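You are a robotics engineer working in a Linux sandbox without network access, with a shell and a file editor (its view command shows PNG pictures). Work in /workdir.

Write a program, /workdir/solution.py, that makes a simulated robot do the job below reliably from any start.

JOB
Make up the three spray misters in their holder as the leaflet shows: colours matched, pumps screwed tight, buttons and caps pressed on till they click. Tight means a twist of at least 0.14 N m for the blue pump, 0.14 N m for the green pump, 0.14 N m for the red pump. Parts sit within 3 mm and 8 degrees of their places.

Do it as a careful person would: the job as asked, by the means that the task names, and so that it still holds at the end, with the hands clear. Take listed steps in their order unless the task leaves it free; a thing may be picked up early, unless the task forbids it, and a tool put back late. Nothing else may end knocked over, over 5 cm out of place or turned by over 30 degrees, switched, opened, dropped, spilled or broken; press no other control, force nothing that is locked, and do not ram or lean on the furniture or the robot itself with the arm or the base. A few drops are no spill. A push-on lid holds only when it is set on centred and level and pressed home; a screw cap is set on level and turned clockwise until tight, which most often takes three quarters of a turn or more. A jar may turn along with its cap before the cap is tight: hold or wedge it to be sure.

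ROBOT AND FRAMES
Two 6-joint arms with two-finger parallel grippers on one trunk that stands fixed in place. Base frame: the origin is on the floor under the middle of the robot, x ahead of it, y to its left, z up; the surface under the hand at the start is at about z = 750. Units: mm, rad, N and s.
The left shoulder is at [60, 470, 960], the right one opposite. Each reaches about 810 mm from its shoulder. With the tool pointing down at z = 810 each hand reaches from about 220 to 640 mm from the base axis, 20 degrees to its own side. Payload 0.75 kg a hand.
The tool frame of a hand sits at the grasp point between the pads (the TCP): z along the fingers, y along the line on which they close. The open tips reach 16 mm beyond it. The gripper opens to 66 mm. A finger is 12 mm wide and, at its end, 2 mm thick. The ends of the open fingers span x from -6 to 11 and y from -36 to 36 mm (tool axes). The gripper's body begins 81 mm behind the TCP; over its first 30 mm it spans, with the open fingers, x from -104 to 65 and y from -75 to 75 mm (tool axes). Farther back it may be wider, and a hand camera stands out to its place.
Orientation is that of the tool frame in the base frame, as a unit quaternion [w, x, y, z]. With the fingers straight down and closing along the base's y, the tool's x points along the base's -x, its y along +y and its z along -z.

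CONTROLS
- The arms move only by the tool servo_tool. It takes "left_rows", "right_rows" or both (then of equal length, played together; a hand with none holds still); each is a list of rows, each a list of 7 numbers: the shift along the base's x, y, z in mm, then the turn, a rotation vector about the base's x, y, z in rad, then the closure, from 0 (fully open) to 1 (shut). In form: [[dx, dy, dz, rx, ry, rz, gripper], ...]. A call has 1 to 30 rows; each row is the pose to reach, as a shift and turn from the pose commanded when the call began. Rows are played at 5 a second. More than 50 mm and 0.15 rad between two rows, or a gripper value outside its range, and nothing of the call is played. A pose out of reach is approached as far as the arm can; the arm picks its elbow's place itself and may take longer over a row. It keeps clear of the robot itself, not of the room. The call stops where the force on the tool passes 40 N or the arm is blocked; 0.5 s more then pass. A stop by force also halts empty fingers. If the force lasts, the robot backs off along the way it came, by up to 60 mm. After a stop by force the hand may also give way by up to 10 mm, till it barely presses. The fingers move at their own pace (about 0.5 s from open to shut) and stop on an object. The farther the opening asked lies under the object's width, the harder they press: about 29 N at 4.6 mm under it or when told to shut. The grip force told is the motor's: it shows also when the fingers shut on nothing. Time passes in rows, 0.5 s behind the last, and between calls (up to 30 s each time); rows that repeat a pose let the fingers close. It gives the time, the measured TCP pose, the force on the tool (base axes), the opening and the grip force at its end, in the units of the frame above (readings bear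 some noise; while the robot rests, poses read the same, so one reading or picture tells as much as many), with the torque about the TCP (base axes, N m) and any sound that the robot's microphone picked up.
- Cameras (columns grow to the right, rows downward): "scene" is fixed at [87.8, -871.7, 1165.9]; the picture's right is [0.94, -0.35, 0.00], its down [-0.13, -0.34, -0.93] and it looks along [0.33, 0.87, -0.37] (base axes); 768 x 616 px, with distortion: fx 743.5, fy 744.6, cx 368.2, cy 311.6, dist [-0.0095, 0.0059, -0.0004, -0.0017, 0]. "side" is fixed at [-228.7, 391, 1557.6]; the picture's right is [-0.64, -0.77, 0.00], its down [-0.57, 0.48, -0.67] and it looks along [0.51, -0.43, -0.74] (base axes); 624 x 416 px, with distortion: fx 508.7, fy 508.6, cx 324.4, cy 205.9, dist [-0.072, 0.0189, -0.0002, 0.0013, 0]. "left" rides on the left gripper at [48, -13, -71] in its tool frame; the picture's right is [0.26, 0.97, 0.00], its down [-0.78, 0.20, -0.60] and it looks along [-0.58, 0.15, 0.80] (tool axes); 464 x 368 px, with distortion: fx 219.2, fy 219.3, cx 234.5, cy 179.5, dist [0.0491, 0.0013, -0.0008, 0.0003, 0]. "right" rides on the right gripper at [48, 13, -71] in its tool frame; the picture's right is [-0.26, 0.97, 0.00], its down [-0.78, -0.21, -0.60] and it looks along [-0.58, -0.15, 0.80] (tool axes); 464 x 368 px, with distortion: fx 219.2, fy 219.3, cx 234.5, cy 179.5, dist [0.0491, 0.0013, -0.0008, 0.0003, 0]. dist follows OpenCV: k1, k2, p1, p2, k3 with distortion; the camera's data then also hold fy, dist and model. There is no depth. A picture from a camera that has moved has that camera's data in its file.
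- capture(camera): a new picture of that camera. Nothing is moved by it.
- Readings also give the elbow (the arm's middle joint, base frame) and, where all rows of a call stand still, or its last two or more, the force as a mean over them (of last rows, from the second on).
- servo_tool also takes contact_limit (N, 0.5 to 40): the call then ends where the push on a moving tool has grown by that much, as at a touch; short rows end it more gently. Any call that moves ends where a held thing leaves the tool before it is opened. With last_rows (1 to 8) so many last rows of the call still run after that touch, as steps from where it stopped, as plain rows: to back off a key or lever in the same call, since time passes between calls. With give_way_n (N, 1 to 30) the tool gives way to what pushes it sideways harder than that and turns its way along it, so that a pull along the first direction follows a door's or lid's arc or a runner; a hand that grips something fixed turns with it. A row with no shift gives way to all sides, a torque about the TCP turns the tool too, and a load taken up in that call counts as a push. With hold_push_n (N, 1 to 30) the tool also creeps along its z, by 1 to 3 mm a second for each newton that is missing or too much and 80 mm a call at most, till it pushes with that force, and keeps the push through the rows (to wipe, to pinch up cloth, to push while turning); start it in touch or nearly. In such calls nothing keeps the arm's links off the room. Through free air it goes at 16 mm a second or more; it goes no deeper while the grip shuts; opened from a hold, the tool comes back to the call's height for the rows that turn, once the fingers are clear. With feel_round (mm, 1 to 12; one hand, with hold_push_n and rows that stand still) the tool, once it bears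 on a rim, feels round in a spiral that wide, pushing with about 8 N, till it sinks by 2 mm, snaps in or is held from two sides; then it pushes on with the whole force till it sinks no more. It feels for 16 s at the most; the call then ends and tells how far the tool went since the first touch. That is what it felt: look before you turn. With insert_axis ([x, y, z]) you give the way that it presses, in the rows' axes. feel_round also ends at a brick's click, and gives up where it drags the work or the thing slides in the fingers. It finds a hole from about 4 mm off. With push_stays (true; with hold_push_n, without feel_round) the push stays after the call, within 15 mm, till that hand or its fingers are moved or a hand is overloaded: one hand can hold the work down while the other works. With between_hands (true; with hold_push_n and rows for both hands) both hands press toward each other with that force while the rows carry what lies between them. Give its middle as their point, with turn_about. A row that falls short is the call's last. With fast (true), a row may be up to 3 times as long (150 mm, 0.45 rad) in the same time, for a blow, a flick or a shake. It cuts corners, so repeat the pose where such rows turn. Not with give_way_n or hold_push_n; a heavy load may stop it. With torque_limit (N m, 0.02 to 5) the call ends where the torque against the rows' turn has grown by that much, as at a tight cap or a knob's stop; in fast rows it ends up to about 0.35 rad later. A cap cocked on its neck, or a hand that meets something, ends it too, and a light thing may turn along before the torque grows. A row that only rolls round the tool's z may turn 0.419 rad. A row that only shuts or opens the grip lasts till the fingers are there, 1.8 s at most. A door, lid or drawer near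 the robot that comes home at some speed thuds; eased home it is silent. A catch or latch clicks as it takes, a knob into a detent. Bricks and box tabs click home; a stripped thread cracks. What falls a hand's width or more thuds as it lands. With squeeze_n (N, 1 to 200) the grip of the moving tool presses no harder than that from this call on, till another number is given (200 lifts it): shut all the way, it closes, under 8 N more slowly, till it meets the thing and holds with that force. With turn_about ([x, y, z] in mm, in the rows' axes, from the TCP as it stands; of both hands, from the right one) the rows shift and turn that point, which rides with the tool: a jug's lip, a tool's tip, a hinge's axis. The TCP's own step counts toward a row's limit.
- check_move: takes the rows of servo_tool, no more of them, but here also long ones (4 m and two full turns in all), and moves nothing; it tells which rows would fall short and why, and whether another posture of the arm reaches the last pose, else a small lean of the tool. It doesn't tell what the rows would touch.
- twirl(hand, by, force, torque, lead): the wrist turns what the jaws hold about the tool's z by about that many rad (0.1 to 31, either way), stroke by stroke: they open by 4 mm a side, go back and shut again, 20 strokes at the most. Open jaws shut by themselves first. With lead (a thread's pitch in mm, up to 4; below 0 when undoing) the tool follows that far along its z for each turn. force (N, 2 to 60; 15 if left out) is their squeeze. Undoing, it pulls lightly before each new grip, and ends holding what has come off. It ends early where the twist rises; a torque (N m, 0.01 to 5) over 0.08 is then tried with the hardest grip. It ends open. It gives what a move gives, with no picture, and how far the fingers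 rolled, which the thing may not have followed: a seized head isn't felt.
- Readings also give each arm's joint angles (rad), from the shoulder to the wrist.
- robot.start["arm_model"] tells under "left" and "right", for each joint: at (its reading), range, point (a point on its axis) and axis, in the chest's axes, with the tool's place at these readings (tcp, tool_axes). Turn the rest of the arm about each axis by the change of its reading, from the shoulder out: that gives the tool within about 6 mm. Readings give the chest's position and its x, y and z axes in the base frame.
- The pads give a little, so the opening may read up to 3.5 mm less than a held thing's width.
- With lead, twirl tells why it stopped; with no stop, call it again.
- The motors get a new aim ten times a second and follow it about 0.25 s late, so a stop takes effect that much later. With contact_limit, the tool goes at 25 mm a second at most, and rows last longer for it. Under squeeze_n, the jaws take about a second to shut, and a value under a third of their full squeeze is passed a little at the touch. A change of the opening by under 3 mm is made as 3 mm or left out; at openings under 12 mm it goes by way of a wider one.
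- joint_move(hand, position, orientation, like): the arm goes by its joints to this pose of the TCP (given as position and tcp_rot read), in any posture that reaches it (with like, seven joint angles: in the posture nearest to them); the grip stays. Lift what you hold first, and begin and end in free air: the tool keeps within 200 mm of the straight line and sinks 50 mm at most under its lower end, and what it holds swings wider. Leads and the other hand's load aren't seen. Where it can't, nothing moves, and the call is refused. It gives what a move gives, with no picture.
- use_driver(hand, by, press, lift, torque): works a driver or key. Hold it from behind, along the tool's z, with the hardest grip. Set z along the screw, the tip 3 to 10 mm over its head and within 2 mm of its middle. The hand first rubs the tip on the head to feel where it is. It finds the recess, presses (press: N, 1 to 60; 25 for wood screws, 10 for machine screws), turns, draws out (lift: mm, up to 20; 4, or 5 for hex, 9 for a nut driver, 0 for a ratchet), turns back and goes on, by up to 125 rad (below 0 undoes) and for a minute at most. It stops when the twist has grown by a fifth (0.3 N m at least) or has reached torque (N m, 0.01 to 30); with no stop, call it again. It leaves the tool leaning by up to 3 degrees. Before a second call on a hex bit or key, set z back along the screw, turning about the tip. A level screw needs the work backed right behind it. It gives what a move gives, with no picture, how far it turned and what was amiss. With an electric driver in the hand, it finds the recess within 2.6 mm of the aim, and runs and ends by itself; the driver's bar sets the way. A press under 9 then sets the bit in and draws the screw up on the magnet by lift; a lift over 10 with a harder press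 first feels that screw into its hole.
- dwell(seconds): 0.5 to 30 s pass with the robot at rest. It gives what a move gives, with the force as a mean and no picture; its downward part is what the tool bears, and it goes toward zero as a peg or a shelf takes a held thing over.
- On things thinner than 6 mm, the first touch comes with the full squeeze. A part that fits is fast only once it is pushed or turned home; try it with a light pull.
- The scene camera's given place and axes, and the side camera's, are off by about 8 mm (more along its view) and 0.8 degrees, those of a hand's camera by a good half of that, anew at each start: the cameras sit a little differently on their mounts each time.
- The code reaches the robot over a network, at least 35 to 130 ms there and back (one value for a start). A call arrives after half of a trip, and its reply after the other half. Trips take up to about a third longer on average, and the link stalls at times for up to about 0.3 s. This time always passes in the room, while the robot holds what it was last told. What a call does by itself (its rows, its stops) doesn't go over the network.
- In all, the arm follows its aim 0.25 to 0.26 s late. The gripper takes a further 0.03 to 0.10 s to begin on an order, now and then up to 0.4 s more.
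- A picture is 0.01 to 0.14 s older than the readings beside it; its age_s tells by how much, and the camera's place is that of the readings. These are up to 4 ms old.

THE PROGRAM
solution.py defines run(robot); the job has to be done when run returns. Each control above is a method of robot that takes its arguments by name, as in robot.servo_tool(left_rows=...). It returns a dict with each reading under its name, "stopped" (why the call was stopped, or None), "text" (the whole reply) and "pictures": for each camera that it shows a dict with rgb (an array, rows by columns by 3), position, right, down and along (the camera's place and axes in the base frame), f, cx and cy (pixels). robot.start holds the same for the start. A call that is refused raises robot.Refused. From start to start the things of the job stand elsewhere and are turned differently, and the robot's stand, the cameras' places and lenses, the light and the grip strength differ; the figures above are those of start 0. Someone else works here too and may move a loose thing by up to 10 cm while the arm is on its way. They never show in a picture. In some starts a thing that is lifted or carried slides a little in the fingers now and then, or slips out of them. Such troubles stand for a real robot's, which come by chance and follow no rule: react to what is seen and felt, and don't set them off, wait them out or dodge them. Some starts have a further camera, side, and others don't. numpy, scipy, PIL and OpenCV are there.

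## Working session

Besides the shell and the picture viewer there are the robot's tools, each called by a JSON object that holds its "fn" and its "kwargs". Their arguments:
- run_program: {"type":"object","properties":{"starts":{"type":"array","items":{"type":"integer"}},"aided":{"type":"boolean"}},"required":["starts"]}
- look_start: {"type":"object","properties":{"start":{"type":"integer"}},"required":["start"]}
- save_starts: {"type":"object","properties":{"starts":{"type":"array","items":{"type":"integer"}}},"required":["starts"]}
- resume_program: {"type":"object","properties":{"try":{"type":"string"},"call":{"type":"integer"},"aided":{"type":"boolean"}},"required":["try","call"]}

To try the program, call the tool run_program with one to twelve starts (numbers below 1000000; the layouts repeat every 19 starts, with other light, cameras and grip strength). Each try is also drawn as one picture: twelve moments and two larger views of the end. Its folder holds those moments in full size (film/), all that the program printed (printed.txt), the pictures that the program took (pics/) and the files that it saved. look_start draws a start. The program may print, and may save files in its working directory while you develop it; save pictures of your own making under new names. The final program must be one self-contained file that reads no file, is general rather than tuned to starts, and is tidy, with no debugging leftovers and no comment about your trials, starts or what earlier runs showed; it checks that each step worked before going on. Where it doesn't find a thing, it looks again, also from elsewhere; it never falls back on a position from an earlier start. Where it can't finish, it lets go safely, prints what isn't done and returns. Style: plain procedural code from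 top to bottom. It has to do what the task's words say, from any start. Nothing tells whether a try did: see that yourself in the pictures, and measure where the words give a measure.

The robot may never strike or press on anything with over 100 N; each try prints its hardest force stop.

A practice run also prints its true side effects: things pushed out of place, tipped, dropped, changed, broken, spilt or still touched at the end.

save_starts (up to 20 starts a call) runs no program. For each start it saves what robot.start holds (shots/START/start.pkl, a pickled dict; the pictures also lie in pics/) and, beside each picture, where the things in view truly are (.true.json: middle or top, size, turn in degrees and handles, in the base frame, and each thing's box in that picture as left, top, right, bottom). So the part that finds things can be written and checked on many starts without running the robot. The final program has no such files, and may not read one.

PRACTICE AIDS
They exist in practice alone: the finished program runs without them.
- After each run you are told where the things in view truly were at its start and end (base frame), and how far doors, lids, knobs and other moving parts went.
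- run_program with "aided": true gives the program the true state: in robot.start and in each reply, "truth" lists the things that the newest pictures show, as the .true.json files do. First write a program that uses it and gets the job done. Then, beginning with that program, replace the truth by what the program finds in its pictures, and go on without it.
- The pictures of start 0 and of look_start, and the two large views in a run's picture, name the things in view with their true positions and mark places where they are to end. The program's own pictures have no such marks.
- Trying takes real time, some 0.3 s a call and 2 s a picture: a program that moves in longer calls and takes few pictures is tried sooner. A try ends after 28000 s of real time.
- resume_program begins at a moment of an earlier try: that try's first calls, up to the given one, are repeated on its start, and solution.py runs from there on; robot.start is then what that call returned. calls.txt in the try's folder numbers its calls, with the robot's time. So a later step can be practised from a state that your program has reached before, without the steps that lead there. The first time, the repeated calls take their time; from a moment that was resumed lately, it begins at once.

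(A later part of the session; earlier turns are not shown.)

```bash
cd /workdir; ls; wc -l src/*.py dev/common.py; cat build.sh; cat src/a_geo.py
```

```text
an1.py
an2.py
ba.py
ba0.pkl
ba1.pkl
ba2.py
ba3.py
build.sh
dev
e0.py
ffit.pkl
ffit.py
ke.py
ke2.py
kin.py
mont.py
ov.py
pics
plot.py
runs
shots
solution.py
src
src_v1
src_v2
src_v3
src_v4
src_v5
src_v6
start0
top.py
tr.py
v
vis.py
vis0.py
  106 src/a_geo.py
  133 src/b_est.py
  223 src/c_vis.py
  250 src/d_look.py
  207 src/e_move.py
  154 src/f_survey.py
  355 src/g_ops.py
  142 src/h_holder.py
  172 src/i_job.py
  118 dev/common.py
 1860 total
#!/bin/bash
# usage: build.sh [dev-main]
cd /workdir
if [ -z "$1" ]; then cat src/[a-z]_*.py > solution.py; else cat src/[a-z]_*.py dev/common.py dev/$1.py > solution.py; fi
python -c "import ast;ast.parse(open('/workdir/solution.py').read())"
"""Makes up three spray misters in their holder, guided by the two hand cameras.

Units are mm, rad and N; a pose is a 4 x 4 matrix. Every part is drawn about its upright z axis from its foot.
"""
import re
from types import SimpleNamespace as Record

import cv2
import numpy as np
from scipy.spatial.transform import Rotation

RED, GREEN, BLUE, GREY, EITHER = range(5)
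COLOURS = {RED: 'red', GREEN: 'green', BLUE: 'blue'}
UP = np.array([0., 0., 1.])
TABLE, TRAY = 750., 753.8

HOLDER_SIZE, POCKET_SIZE, LABEL_SIZE = (310., 100., 34.), (51.2, 41.4), (72., 20.)
POCKET_X, POCKET_Y, LABEL_Y = {BLUE: -100., GREEN: 0., RED: 100.}, 5., -34.
BOTTLE_HALF, BOTTLE_CORNER, SLEEVE = (24.1, 19.1), 6.7, (7.8, 78.3)
# A bottle gives in the grip: by these shares it shrinks between the fingers and swells across them.
SQUASH, BULGE = .07, .02

# The round bodies of each part as (radius, foot, top, chamfer at the top), and its bore.
DRUMS = dict(bottle=[(11.9, 94., 120., 0.)], ring=[(17.5, 0., 9.5, .7)],
             tube=[(2.1, 0., 96., 0.), (7.4, 96., 112.5, 0.), (11.5, 112.5, 114.5, 0.)],
             pump=[(15., 0., 19., 1.3), (9.9, 19., 26.8, .3), (2., 26.8, 36.7, 0.)],
             button=[(7., 0., 14.5, .3)], cap=[(11., 0., 29., 0.)])
BORE = dict(bottle=9.15, ring=12.75, tube=6.25)

# The inner face of a finger in the tool frame: its two tip corners, the ways of its edges from there, the pad's middle.
TIP_A, TIP_B = np.array([7.98, .75, 16.8]), np.array([-1.92, .4, 15.8])
EDGE_A, EDGE_B = np.array([.197, .45, -1.]), np.array([-.35, .094, -1.])
PAD = np.array([3., 0., 10.])
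OPEN = 66.


class Setback(Exception):
    """A step has not worked."""


# ---------------------------------------------------------------- poses

def rot(w):
    return cv2.Rodrigues(np.asarray(w, float))[0]


def rotvec(R):
    return Rotation.from_matrix(R).as_rotvec()


def pose(p=(0, 0, 0), R=np.eye(3)):
    T = np.eye(4)
    T[:3, :3], T[:3, 3] = R, p
    return T


def inv(T):
    return pose(-T[:3, :3].T @ T[:3, 3], T[:3, :3].T)


def apply(T, points):
    return np.asarray(points, float) @ T[:3, :3].T + T[:3, 3]


def nudged(T, step):
    return pose(T[:3, 3] + step[:3], rot(step[3:]) @ T[:3, :3])


def between(A, B):
    """The step that takes pose A to pose B."""
    return np.r_[B[:3, 3] - A[:3, 3], rotvec(B[:3, :3] @ A[:3, :3].T)]


def raised(T, height):
    return pose(T[:3, 3] + height * UP, T[:3, :3])


def unit(v):
    return v / np.maximum(np.linalg.norm(v, axis=-1, keepdims=True), 1e-12)


def heading(v):
    return np.arctan2(v[1], v[0])


def wrapped(angle, period=2 * np.pi):
    return (angle + period / 2) % period - period / 2


def carried(lever):
    """Turns a small step of a frame into the step of a frame fixed to it at this lever."""
    A = np.eye(6)
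    A[:3, 3:] = np.cross(np.eye(3), lever).T
    return A


def both(R):
    return np.kron(np.eye(2), R)


def hand_pose(pad, azimuth, tilt=0.):
    """The tool with its pads at this point, closing level, its fingers leaning by tilt toward the azimuth."""
    R = rot(azimuth * UP) @ rot([0, np.pi - tilt, 0])
    return pose(np.asarray(pad, float) - R @ PAD, R)
```

```bash
cd /workdir; cat src/h_holder.py; cat src/i_job.py
```

```text
# ---------------------------------------------------------------- dragging the holder

# A place of the holder is its x, y and turn. A way is sought among places that lie on a grid round the present one.
PLACE_STEP, PLACE_SPAN = np.array([10., 10., .1]), np.array([24, 18, 16])
# How far from its middle the table's friction acts on the holder, and how thick the shut fingers are.
FRICTION_ARM, FINGERS = 110., 8.


def holder_place(world):
    T = place_of(world.holder)
    return np.array([*T[:2, 3], heading(T[:3, 0])])


def holder_pose(place):
    return pose([*place[:2], TABLE], rot(place[2] * UP))


def free_table(world):
    """How far each point of the grid is from anything that lies on the table, and where the table's front edge is."""
    shades = np.sort(np.nan_to_num(world.shades, nan=-1.), 0)
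    count = (shades >= 0).sum(0)
    shade = np.take_along_axis(shades, (len(shades) - 1 - count // 3)[None], 0)[0]
    edge = np.percentile(GRID[(cv2.blur(shade, (3, 1))[:, 40:-40] > 128).argmax(0), 0, 0], 30)
    beside = (np.abs(apply(inv(holder_pose(world.first_place)), GRID)[..., :2]) - np.divide(HOLDER_SIZE[:2], 2)).max(-1)
    free = (shade > 128) | (beside < 10) | (beside < 18) & (count < 3) | (GRID[..., 0] < edge + 10)
    free = cv2.morphologyEx(free.astype(np.uint8), cv2.MORPH_CLOSE, np.ones((5, 5), np.uint8)) > 0
    free &= (GRID[..., 0] < GRID[beside < 12, 0].max()) & (GRID[..., 0] > 150)
    outside, inside = (5 * cv2.distanceTransform(cells.astype(np.uint8), cv2.DIST_L2, 5) for cells in (free, ~free))
    return outside - inside, edge


def spread_out(places, points):
    """Points of the holder's frame on the table, for each of many places."""
    c, s = np.cos(places[:, 2:]), np.sin(places[:, 2:])
    return np.stack([places[:, :1] + c * points[:, 0] - s * points[:, 1], places[:, 1:2] + s * points[:, 0] + c * points[:, 1]], -1)


def pockets_at(places):
    return spread_out(places, np.array([(x, POCKET_Y) for x in POCKET_X.values()]))


def cost_for_work(world, places):
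    """How awkward the work is with the holder at each place; over 100 it may fail."""
    spans = {hand.name: np.linalg.norm(pockets_at(places) - hand.shoulder[:2], axis=-1) for hand in world.hands}
    bottler, topper = (spans[nearest_hand(world, world.trays[kind]).name] for kind in ('bottle', 'pump'))
    limits = [(np.minimum(*spans.values()).max(1), 535, 560, 2.5), (topper.max(1), 570, 650, 1.), (bottler.min(1), 590, 640, 1.5)]
    return sum(weight * np.maximum(span - easy, 0) + 100 * (span > most) for span, easy, most, weight in limits)


def pulls(world):
    """The ways to pull the holder by an empty pocket, in its frame: the fingers' start and end, and its places halfway and after."""
    filled = [t.T[0, 3] for t in known(world, 'bottle') if t.parent is world.holder]
    for x in POCKET_X.values():
        for angle in ANY_TURN if all(abs(x - other) > 30 for other in filled) else []:
            way, start, places = rot(angle * UP)[:, 0], np.array([x, POCKET_Y, 0]), [np.zeros(3)]
            touch = start + way * ((np.divide(POCKET_SIZE, 2) - FINGERS) / np.maximum(np.abs(way[:2]), 1e-6)).min()
            for _ in range(10):
                lever = rot(places[-1][2] * UP) @ touch
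                turn = np.cross(lever, way) / (FRICTION_ARM ** 2 + lever @ lever)
                places.append(places[-1] + 5 * (way - np.cross(turn, lever) + turn))
            for count in 4, 10:
                yield np.array([start, touch + 5 * count * way]), np.array([places[count // 2], places[count]])


def plan_pulls(world):
    """The first pulls of the ways to a better place that keep clear of what lies on the table, the best first, with their gains."""
    cells = np.indices(2 * PLACE_SPAN + 1).reshape(3, -1).T
    places, here = holder_place(world) + (cells - PLACE_SPAN) * PLACE_STEP, len(cells) // 2
    room, edge = free_table(world)
    rim = np.vstack(rectangle(np.zeros(3), HOLDER_SIZE[:2], 1, GREY, 12.))[:, :2]
    gaps = np.vstack([sample(room, (spread_out(some, rim) - GRID[0, 0, :2])[..., ::-1] / 5) for some in np.array_split(places, 8)])
    risk = (np.maximum(15 - gaps, 0) ** 2).sum(1) / 100 + np.maximum(edge + 40 - places[:, 0], 0) / 3
    overhang = np.maximum(edge + 45 - pockets_at(places)[..., 0].min(1), 0)
    staying = cost_for_work(world, places) + 3 * overhang + 3 * np.minimum(risk, 30) * (np.arange(len(cells)) != here)
    options = []
    for ends, passes in pulls(world):
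        reached = np.dstack([spread_out(places, passes), places[:, 2:] + passes[:, 2]])
        halfway, after = np.ravel_multi_index((np.round((reached - places[0]) / PLACE_STEP).astype(int)).T, 2 * PLACE_SPAN + 1, mode='clip')
        span = np.min([np.linalg.norm(spread_out(places, ends) - hand.shoulder[:2], axis=-1).max(1) for hand in world.hands], 0)
        blocked = (np.maximum(risk[halfway], risk[after]) > risk + 4) | (span > 700)
        effort = 4 + .05 * np.linalg.norm(ends[1] - ends[0]) + 2 * (risk[halfway] + risk[after]) + .1 * np.maximum(span - 590, 0)
        options.append(Record(ends=ends, place=reached[here, 1].copy(), after=np.int32(after), effort=np.float32(np.where(blocked, np.inf, effort))))
    best = staying.copy()
    for _ in range(8):
        for option in options:
            best = np.minimum(best, option.effort + best[option.after])
    for option in options:
        option.gain = staying[here] - option.effort[here] - best[option.after[here]]
    return sorted(options, key=lambda option: -option.gain)


def plan_hook(world, ends):
    """A hand that reaches from one of these points of the holder to the other, and its two poses in the holder's frame; or None."""
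    holder = place_of(world.holder)
    points = apply(holder, ends + (HOLDER_SIZE[2] - 9) * UP)
    hand = nearest_hand(world, points.mean(0))
    for tilt in np.radians([0, 10, 20, 30]):
        for swivel in 0., .5, -.5, 1., -1.:
            poses = [hand_pose(point, heading(points[0] - hand.shoulder) + swivel, tilt) for point in points]
            if len(list(usable(world, hand, poses, 50., 0., [world.holder], .3))) == 2:
                return hand, inv(holder) @ poses
    return None


def pull(world, hand, poses, place):
    """Sets the shut fingers into a pocket, draws them along and looks where the holder has got to."""
    holder = world.holder

    def goal():
        return place_of(holder) @ poses[0]

    view = view_from(world, hand, raised(goal(), 70))
    if not seen(holder):
        return find_holder(world, view)
    hand.closure = 1.
    if lower(world, hand, goal, PAD, looks=[35], watch=[holder], longest=12.) > 5:
        raise Setback('something is in the way of the hand')
    D('HOOKED', holder_place(world) * [1, 1, 57.3], 'to', place * [1, 1, 57.3], true_of('holder', np.zeros(3)))
    A, B = place_of(holder) @ poses
    haul(world, hand, A, B)
    reset(world, holder, holder_pose(place), [8., 8., 0, 0, 0, .08], None)
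    move(world, hand, nudged(place_of(hand), -6 * unit(between(A, B))), 6.)
    move(world, hand, raised(place_of(hand), 35), 12.)
    view = view_from(world, hand, raised(place_of(hand), 130))
    spot_holder(world, view)
    find_holder(world, view)
    D('HOLDER', holder_place(world) * [1, 1, 57.3], holder.support, true_of('holder', np.zeros(3)))


def shift_holder(world):
    """Drags the holder, where it stands awkwardly, till no better place is worth the while."""
    for count in range(16):
        options = [option for option in plan_pulls(world) if option.gain > (8 if count else 45)]
        for option in options[:12]:
            hook = plan_hook(world, option.ends)
            if hook is not None:
                D('DRAG', hook[0].name, option.ends[:, :2].ravel(), round(option.gain), cost_for_work(world, holder_place(world)[None]))
                pull(world, *hook, option.place)
                break
        else:
            break
    world.settled = holder_place(world)
# ---------------------------------------------------------------- the job

STEPS = ('bottle', 'ring', 'tube', 'pump', 'button', 'cap')


def off_seat(world, part, colour):
    """How far a part lies to the side of this seat and above it."""
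    shift = apply(inv(seat_place(world, part.kind, colour)), place_of(part)[:3, 3])
    return np.hypot(*shift[:2]), shift[2]


def carry(world, part, colour, tilts):
    plan = plan_grip(world, part, colour, tilts)
    if plan is not None:
        D('plan', nm(part), colour, plan[0].name, np.degrees(plan[1:]))
        pick(world, plan[0], part, *plan[1:])
        put(world, plan[0], colour)
    return plan is not None


def bring(world, part, colour):
    """Takes a part to its seat. A far seat is reached by way of a free nearer one, from which the other hand takes over."""
    if carry(world, part, colour, (0, 8, 16)):
        return
    if part.kind in ('bottle', 'ring') and part.parent is None:
        for other in COLOURS:
            if other != colour and (part.kind, other) not in world.fitted and carry(world, part, other, (0, 8, 16)):
                break
    if not carry(world, part, colour, (0, 8, 16, 22, 28, 34, 40)):
        raise Setback('it is out of reach')


def check_seated(world, part, colour):
    """Looks at a part till it has been seen on its seat."""
    poses = search_poses(world, [grip_point(part)])
    for _ in range(3):
        if not seen(part):
            view_from(world, *next(poses))
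    if not seen(part):
        lose_track(world, part, 'it is not to be seen on its seat')
    aside, above = off_seat(world, part, colour)
    D('SEATED', nm(part), round(aside, 1), round(above, 1), true_of(part.kind, place_of(part)[:3, 3]))
    if not is_seated(world, part, colour):
        raise Setback('it sits askew')


def is_seated(world, part, colour):
    aside, above = off_seat(world, part, colour)
    return aside < 3 and above < (8. if part.kind == 'pump' else 4.) and (part.clicked or part.kind not in ('button', 'cap'))


def look_on_seats(world, kind, colour):
    """A part that was lost over a free seat may have dropped onto it."""
    for other in COLOURS:
        parent, local = seat_of(world, kind, other)
        spot = seat_place(world, kind, other)[:3, 3]
        if (kind, other) not in world.fitted and np.linalg.norm((spot - world.hint)[:2]) < 30:
            view = view_from(world, *next(search_poses(world, [spot])))
            for height in 0., 5., ENTRY[kind] if kind != 'tube' else 16.:
                part = new_thing(world, kind, colour if kind in COLOURED else None, raised(local, height), [.7, .7, 2.5, .03, .03, .03], parent)
                observe(world, view, part)
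                if seen(part):
                    return
                forget(world, part)


def fit(world, kind, colour):
    hand = next((hand for hand in world.hands if hand.held is not None), None)
    if hand is not None:
        part = hand.held
        put(world, hand, colour)
    else:
        if world.hint is not None:
            look_on_seats(world, kind, colour)
        if np.linalg.norm((holder_place(world) - world.settled) / PLACE_STEP) > 1.5:
            shift_holder(world)
        done = [id(t) for t in world.fitted.values()]
        begun = [t for t in known(world, kind, colour if kind in COLOURED else None) if t.parent is not None and id(t) not in done]
        part = begun[0] if begun else loose_part(world, kind, colour)
        if not is_seated(world, part, colour):
            bring(world, part, colour)
    check_seated(world, part, colour)
    if kind == 'pump':
        screw_tight(world, part)
    parent, local = seat_of(world, kind, colour)
    if kind == 'bottle':
        stand_upright(world, part, SEAT[kind])
    else:
        reset(world, part, local, [.3, .3, .5, .005, .005, 0], parent)
    world.fitted[kind, colour], world.hint = part, None


def check_misters(world):
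    """Looks over the finished misters; a bottle or cap that is not seen on its seat no longer counts as fitted."""
    for part in world.things:
        part.support = None
    for colour in COLOURS:
        for kind in 'bottle', 'cap':
            part = world.fitted.pop((kind, colour))
            check_seated(world, part, colour)
            world.fitted[kind, colour] = part


def back_off(world):
    for hand in world.hands:
        if not hand.parked:
            if hand.held is None:
                set_fingers(world, hand, min(OPEN, hand.gap + 12))
            move(world, hand, raised(place_of(hand), max(0, min(50, 1000 - place_of(hand)[2, 3]))), 10.)


def persist(world, name, action, *arguments):
    """Tries a step till it works, backing off after each setback."""
    for world.attempt in range(7):
        try:
            if world.attempt:
                back_off(world)
            return action(world, *arguments)
        except (Setback, world.robot.Refused) as setback:
            print(f'{name}: {setback}')
            D('SETBACK', name, setback)
    raise Setback(f'gave up at the {name}')


def take_stock(world):
    left, right = world.hands
    survey(world, right, 'pump', ['tube', 'button', 'cap'])
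    survey(world, left, 'ring', ['bottle'])
    if not known(world, 'holder'):
        raise Setback('the holder is not to be seen')
    add_rack(world)
    world.holder = known(world, 'holder')[0]
    world.first_place = holder_place(world)


def new_world(robot):
    world = Record(robot=robot, reply=robot.start, cov=np.zeros((0, 0)), things=[], spare=[], shades=[], trays={}, fitted={},
                   holder=None, hint=None, clicks=0, attempt=0, chance=np.random.default_rng(0))
    world.hands = [new_hand(world, name) for name in ('left', 'right')]
    return world


def work(world):
    if world.holder is None:
        persist(world, 'survey', take_stock)
        checkpoint(world, 'survey')
    persist(world, 'holder', shift_holder)
    for kind in STEPS:
        source = nearest_hand(world, world.trays[kind])
        for colour in sorted(COLOURS, key=lambda c: -np.linalg.norm(seat_place(world, 'bottle', c)[:3, 3] - source.shoulder)):
            if (kind, colour) not in world.fitted:
                checkpoint(world, f'{kind}{colour}')
                persist(world, f'{COLOURS[colour]} {kind}', fit, kind, colour)
    check_misters(world)


def run(robot):
    world = new_world(robot)
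    try:
        work(world)
    except Setback as setback:
        print(setback)
    for hand in world.hands:
        try:
            if hand.held is not None:
                put_back(world, hand)
            hand.closure = 0.
            park(world, hand)
        except (Setback, robot.Refused) as setback:
            print(f'{hand.name} hand: {setback}')
    missing = [f'{COLOURS[colour]} {kind}' for kind in STEPS for colour in COLOURS if (kind, colour) not in world.fitted]
    print('Not done: ' + ', '.join(missing) if missing else 'The three misters are made up.')
```

```bash
cd /workdir; cat src/e_move.py; cat src/f_survey.py
```

```text
# ---------------------------------------------------------------- moving the arms

SAFE_HEIGHT = 945.


def solve_joints(hand, T, q, model=true_chain):
    for _ in range(25):
        now, J = model(hand, q)
        change = np.linalg.solve(J[:, :6].T @ J[:, :6] + 1e-6 * np.eye(6), J[:, :6].T @ between(now, T))
        q = q + change * min(1, .4 / max(np.abs(change).max(), 1e-9))
        if np.abs(change).max() < 2e-5:
            return q
    return None


def joints_for(hand, T, margin=.1):
    """The readings at which the tool truly has pose T, or None where that is out of reach or near a joint's end."""
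    def bearings(tool):
        arm = heading(apply(tool, WRIST) - hand.shoulder)
        return np.array([arm, wrapped(heading(tool[:3, 1]) - np.pi / 2 - arm)])

    q = np.array([0, .6, 1.2, 0, 1.2, 0])
    q[[0, 5]] = hand.at[[0, 5]] + np.sign(hand.axes[[0, 5], 2]) * (bearings(T) - bearings(hand.tool))
    q = solve_joints(hand, T, q) if np.linalg.norm(apply(T, WRIST) - hand.shoulder) < hand.span + 25 else None
    if q is None or (q < hand.range[:, 0] + margin * np.array([1, 1, 1.1, 1, 1, 1])).any() \
            or (q > hand.range[:, 1] - margin * np.array([1, .4, 1, 1, 1, 1])).any():
        return None
    return q


def within_reach(hand, T):
    """T, drawn level toward the shoulder as far as needed."""
    inward = unit((hand.shoulder - apply(T, WRIST)) * [1, 1, 0])
    for distance in np.arange(0, 400, 6.):
        near = nudged(T, np.r_[distance * inward, 0, 0, 0])
        if joints_for(hand, near) is not None:
            return near
    return place_of(hand)


def listen(world, reply):
    world.clicks += bool(re.search(r'heard:.*(snap|click)', reply['text']))
    return reply


def after_call(world, reply):
    world.reply = listen(world, reply)
    for hand in world.hands:
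        take_readings(world, hand, reply)
    return reply


def play_of(hand, q):
    """How far friction lets each joint stay behind its command."""
    return np.array([.003, 2.7e-5 * abs(chain(hand, q)[1][2, 1]), .003, .002, .003, .002])


def check_hold(world, hand):
    part = hand.held
    if part is not None and hand.gap < GRIP_WIDTH[part.kind] - 7:
        hand.held = None
        lose_track(world, part, 'it has left the fingers', place_of(hand) @ part.T)


def lose_track(world, part, why, last=None):
    world.hint = (place_of(part) if last is None else last)[:3, 3]
    forget(world, part)
    raise Setback(why)


def line(A, B, shift=25., turn=.2):
    step = between(A, B)
    count = int(max(np.linalg.norm(step[:3]) / shift, np.linalg.norm(step[3:]) / turn)) + 1
    return [nudged(A, step * k / count) for k in range(1, count + 1)]


def bent(hand, T):
    """The command T, drawn in where it would stretch the arm."""
    arm = apply(T, WRIST) - hand.shoulder
    share = np.sqrt(max(hand.span ** 2 - arm[2] ** 2, 0)) / np.hypot(*arm[:2])
    return nudged(T, np.r_[arm[:2] * min(0, share - 1), 0, 0, 0, 0])


def send(world, hand, poses, **options):
    """Commands these poses, one a row, with more rows where two lie far apart."""
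    hand.parked = False
    poses = [bent(hand, T) for T in poses]
    poses = [T for A, B in zip([hand.sent] + poses, poses) for T in line(A, B, 48., .145)]
    for first in range(0, len(poses), 30):
        batch = poses[first:first + 30]
        rows = np.round([[*between(hand.sent, T), hand.closure] for T in batch], 5).tolist()
        reply = after_call(world, world.robot.servo_tool(**{hand.name + '_rows': rows}, **options))
        short = 'out of reach' in reply['text']
        hand.sent = chain(hand, hand.q)[0] if reply['stopped'] or short else batch[-1]
        if short and not reply['stopped']:
            position, orientation, like = (reply[f'{hand.name}_{key}'] for key in ('position', 'tcp_rot', 'joint angles'))
            after_call(world, world.robot.joint_move(hand=hand.name, position=position, orientation=orientation, like=like))
        check_hold(world, hand)
        if reply['stopped'] or short:
            raise Setback(reply['stopped'] or 'the arm has fallen short')


def lag_of(hand):
    aim = solve_joints(hand, hand.sent, hand.q, chain)
    return np.zeros(6) if aim is None else aim - hand.q


def follow(world, hand, path):
    """Runs through joint readings, each joint commanded beyond its aim by the lag it has when it moves that way."""
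    before, last, lag, way = hand.q, hand.q, lag_of(hand), np.zeros(6)
    poses = []
    for q in path:
        moves = np.abs(q - last) > 1e-3
        way, last = np.where(moves, np.sign(q - last), way), np.where(moves, q, last)
        lag = np.where(moves, hand.sag + way * play_of(hand, q), lag)
        poses.append(chain(hand, np.clip(q + lag, hand.range[:, 0] + .01, hand.range[:, 1] - .005))[0])
    send(world, hand, poses + poses[-1:])
    lag, play = lag_of(hand), play_of(hand, hand.q)
    hand.sag += .6 * np.where(np.abs(hand.q - before) > .02, np.clip(lag - way * play - hand.sag, -.015, .015), 0)
    hand.way = way[0] or hand.way


def paced(hand, corners, speed):
    """Rows along straight lines in joint space, starting and ending gently."""
    corners = np.array([hand.q, *corners])
    fine = np.vstack([np.linspace(a, b, 3 + int(np.abs(b - a).max() / .08))[:-1] for a, b in zip(corners, corners[1:])] + [corners[-1]])
    poses = [chain(hand, q)[0] for q in fine]
    steps = np.array([between(a, b) for a, b in zip(poses, poses[1:])])
    along = np.r_[0, np.cumsum(np.maximum(np.linalg.norm(steps[:, :3], axis=1) / speed, np.linalg.norm(steps[:, 3:], axis=1) / .11))]
    marks = [0.]
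    while marks[-1] < along[-1] - 1e-9:
        marks.append(min(along[-1], marks[-1] + min(1, .4 + .5 * marks[-1], .25 + .45 * (along[-1] - marks[-1]))))
    return np.transpose([np.interp(marks[1:] or [0.], along, joint) for joint in fine.T])


def joints_along(hand, poses):
    return [joints_for(hand, T if joints_for(hand, T, .05) is not None else within_reach(hand, T), .05) for T in poses]


def move(world, hand, T, speed=20.):
    """Goes straight to T."""
    corners = [q for q in joints_along(hand, line(place_of(hand), T)) if q is not None]
    follow(world, hand, paced(hand, corners, speed))


def limited(v, most):
    return v * min(1, most / max(np.linalg.norm(v), 1e-9))


def step(world, hand, miss, rise, turn, lever):
    """One short shift up or down that also works off a level miss. While the lifting joints keep their way, they obey closely."""
    outward = apply(place_of(hand), PAD) - hand.shoulder
    across = unit(np.cross(hand.axes[0], outward))
    miss, turn = limited(miss * [1, 1, 0], 15), limited(turn, .08)
    aside = miss @ across
    along = miss - aside * across
    shift = along * (.45 if np.linalg.norm(along) < 1 else .75) + rise * UP - np.cross(turn, lever)
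    if abs(aside) > .35:
        slack = 0 if np.sign(aside) == hand.way else .003 * np.hypot(*outward[:2])
        hand.way = np.sign(aside)
        shift += (.8 * aside + hand.way * slack) * across
    send(world, hand, [nudged(hand.sent, np.r_[shift, turn])] * 2)


def haul(world, hand, A, B):
    """Goes from A to B against a steady drag: the command keeps its lead and adds to it. At the end the lead is let off."""
    way = between(A, B)
    length = np.linalg.norm(way[:3])
    for _ in range(16):
        gone_by = between(A, place_of(hand))[:3]
        done, force = gone_by @ way[:3] / length, np.linalg.norm(hand.force)
        ahead = min(length, done + (10 if force < 18 else 5))
        aim = joints_for(hand, raised(nudged(A, way * ahead / length), np.clip(gone_by[2], -4, 7) + 3 * (hand.force[2] > 8)), 0.)
        D('   haul', round(done, 1), between(A, place_of(hand)) * [1, 1, 1, 57, 57, 57], hand.force, between(chain(hand, hand.q)[0], hand.sent)[:3])
        if done > length - 5 or aim is None or force > 28:
            break
        send(world, hand, [chain(hand, aim + lag_of(hand))[0]] * 2)
    send(world, hand, line(hand.sent, chain(hand, hand.q + hand.sag)[0], 12.))


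def travel(world, hand, T):
    """Goes to T over the top of everything on the table, once the other hand is out of the way."""
    for other in world.hands:
        if other is not hand and not other.parked:
            park(world, other)
    fly(world, hand, T)


def fly(world, hand, T):
    here, hand.rub = place_of(hand), 9.
    hang = 16. if hand.held is None else np.linalg.norm(hand.held.T[:3, 3])
    height = (SAFE_HEIGHT if hang < 60 else SAFE_HEIGHT - 45) + hang
    high_here, high_there = (raised(A, max(0, height - A[2, 3])) for A in (here, T))
    poses = line(here, high_here) + [high_there] + line(high_there, T)
    follow(world, hand, paced(hand, [q for q in joints_along(hand, poses) if q is not None], 36.))


def park(world, hand):
    fly(world, hand, hand_pose([280, hand.shoulder[1] * .95, 1030], 0.))
    hand.parked = True


def set_fingers(world, hand, gap, squeeze=200.):
    hand.closure = float(np.clip(1 - gap / OPEN, 0, 1))
    send(world, hand, [hand.sent] * (3 if squeeze == 200 else 7), squeeze_n=squeeze)


# ---------------------------------------------------------------- surveying and searching

COLOURED = ('bottle', 'ring', 'pump')
# Where a hand looks from: x, y toward its own side, azimuth, tilt.
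OUTLOOKS = [(300, 130, -.6, 0), (300, 370, 0, 0), (440, 420, .3, -.2), (440, 200, -.5, -.2), (380, 40, -1., .15)]
GRID = np.stack(np.broadcast_arrays(*np.mgrid[100:720:5., -450:450:5.], TABLE), -1)


def known(world, kind, colour=None):
    return [t for t in world.things if t.kind == kind and colour in (None, t.colour)]


def near_any(point, spots):
    return any(np.linalg.norm((point - spot)[:2]) < 190 for spot in spots)


def add_found(world, view, kind, colour, spread, spots=None):
    """Takes the new things of a kind that this view shows near these spots into the filter."""
    for support, colour, T in candidates(world, view, kind, colour):
        taken = any(t.kind == kind and (kind == 'holder' or colour is not None and t.colour == colour)
                    or t.kind in DRUMS and np.linalg.norm((place_of(t) - T)[:2, 3]) < 18 for t in world.things)
        if not taken and (spots is None or near_any(T[:3, 3], spots)):
            thing = new_thing(world, kind, colour, T, spread)
            observe(world, view, thing)
            if not seen(thing) or sum(np.linalg.norm((place_of(t) - thing.T)[:2, 3]) < 13 for t in known(world, kind)) > 1:
                forget(world, thing)


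def find_missing(world, view, kinds, spots=None):
    for kind in kinds:
        for colour in COLOURS if kind in ('ring', 'pump') else [None]:
            if len(known(world, kind, colour)) < (1 if kind == 'holder' or colour is not None else 3):
                add_found(world, view, kind, colour, ON_TRAY * ([1, 1, 0, 0, 0, 1] if kind == 'holder' else 1), spots)


def forget_ghosts(world, misses):
    """Forgets the loose things that were missed that often, and those that are known twice."""
    for thing in sorted(world.things, key=lambda t: t.hits):
        twins = [t for t in known(world, thing.kind) if np.linalg.norm(place_of(t)[:3, 3] - place_of(thing)[:3, 3]) < 13]
        if thing.parent is None and thing is not world.holder and (thing.misses >= misses(thing) or len(twins) > 1):
            forget(world, thing)


def outlook_poses(hand):
    side = np.sign(hand.shoulder[1])
    return [hand_pose([x, side * y, 1020], side * azimuth, tilt) for x, y, azimuth, tilt in OUTLOOKS]


def table_shades(world, view):
    """The brightness of the table's level at each point of the grid that this view shows."""
    camera = camera_of(view.hand)
    at = pixels(view.hand.lens, apply(inv(camera), GRID))
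    unseen = sample(view.blind, at) > 0
    for thing in known(world, 'holder'):
        back = inv(place_of(thing))
        unseen |= hidden(solids('holder')[0], apply(back, camera[:3, 3]), apply(back, GRID.reshape(-1, 3)), 3.).reshape(unseen.shape)
    return np.where(unseen, np.nan, sample(view.image, at)[..., GREY])


def survey(world, hand, marker, kinds):
    """Looks over the table from this hand's side; that also tells how its camera sits and how its readings err.

    The markers, which are easy to see, show where the tray with the other kinds is.
    """
    shots = []
    for T in outlook_poses(hand):
        travel(world, hand, nudged(T, np.r_[world.chance.uniform(-15, 15, 2) * world.attempt, 0, 0, 0, 0]))
        shots.append((world.reply, take_picture(world, hand)))
    fit_mount(hand, [view.rgb for _, view in shots])
    spots = None
    for wanted in [marker], [marker] + kinds:
        for reply, view in shots:
            take_readings(world, hand, reply)
            view.blind = blind_spots(hand)
            study(world, view)
            find_missing(world, view, ['holder'])
            find_missing(world, view, wanted, spots)
            forget_ghosts(world, lambda thing: max(thing.hits, 1))
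            if spots is not None:
                world.shades.append(table_shades(world, view))
        if not known(world, marker):
            raise Setback(f'no {marker} is to be seen')
        spots = [np.median([place_of(t)[:3, 3] for t in known(world, marker)], 0)]
        forget_ghosts(world, lambda thing: 0 if thing.kind == marker and not near_any(thing.T[:3, 3], spots) else 9)
    world.trays.update({kind: spots[0] for kind in wanted})


def add_rack(world):
    places = [place_of(tube)[:3, 3] for tube in known(world, 'tube')]
    if len(places) > 1:
        a, b = max(((a, b) for a in places for b in places), key=lambda ends: np.linalg.norm(ends[0] - ends[1]))
        new_thing(world, 'rack', None, pose([*(a + b)[:2] / 2, TRAY], rot(heading(b - a) * UP)), np.zeros(6))


def nearest_hand(world, point):
    return min(world.hands, key=lambda hand: np.linalg.norm((point - hand.shoulder)[:2]))


def search_poses(world, spots):
    """Poses to look from: round each of these spots, then all over the table."""
    for spot in spots:
        hand = nearest_hand(world, spot)
        for turn in 0., .9, -.9:
            azimuth = heading(spot - hand.shoulder) + turn
            yield hand, hand_pose([spot[0] - 40 * np.cos(azimuth), spot[1] - 40 * np.sin(azimuth), SAFE_HEIGHT + 10], azimuth)
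    for hand in world.hands:
        for T in outlook_poses(hand):
            yield hand, T


def view_from(world, hand, T):
    hand.closure = 0. if hand.held is None else hand.closure
    travel(world, hand, T)
    return look(world, hand)


def loose_part(world, kind, colour):
    """A part that is still to be fitted, seen from two places. It is looked for where it was last, on its tray, then all over."""
    colour, tray = colour if kind in COLOURED else None, world.trays[kind]
    spots = [world.hint] * (world.hint is not None) + [tray + [dx, 0, 0] for dx in ((60, 0) if kind in ('bottle', 'tube') else (-50, 30))]
    poses = search_poses(world, spots)
    while True:
        forget_ghosts(world, lambda thing: 1 if thing.kind == kind else 2)
        parts = [t for t in known(world, kind, colour) if t.parent is None and t.hits > 1]
        if parts:
            return max(parts, key=lambda t: t.hits)
        hand, T = next(poses, (None, None))
        if hand is None:
            raise Setback('it is not to be found')
        add_found(world, view_from(world, hand, T), kind, colour, ON_TRAY * [1, 1, 3.5, 1, 1, 1], spots[:-2] + [tray])


def spot_holder(world, view):
    """Looks for the holder all over this picture; what stands in it goes along."""
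    holder = world.holder
    others, world.things = world.things, [t for t in world.things if root_of(t) is not holder]
    found = candidates(world, view, 'holder', None)
    world.things = others
    if found:
        reset(world, holder, found[0][2], ON_TRAY * [.3, .3, 0, 0, 0, .4], None)
        study(world, view)
    return bool(found) and seen(holder)


def find_holder(world, view):
    """Finds the holder anew where this view does not show it as expected."""
    poses = search_poses(world, [place_of(world.holder)[:3, 3]])
    while not (seen(world.holder) or spot_holder(world, view)):
        hand, T = next(poses, (None, None))
        if hand is None:
            raise Setback('the holder is not to be found')
        view = view_from(world, hand, T)
```

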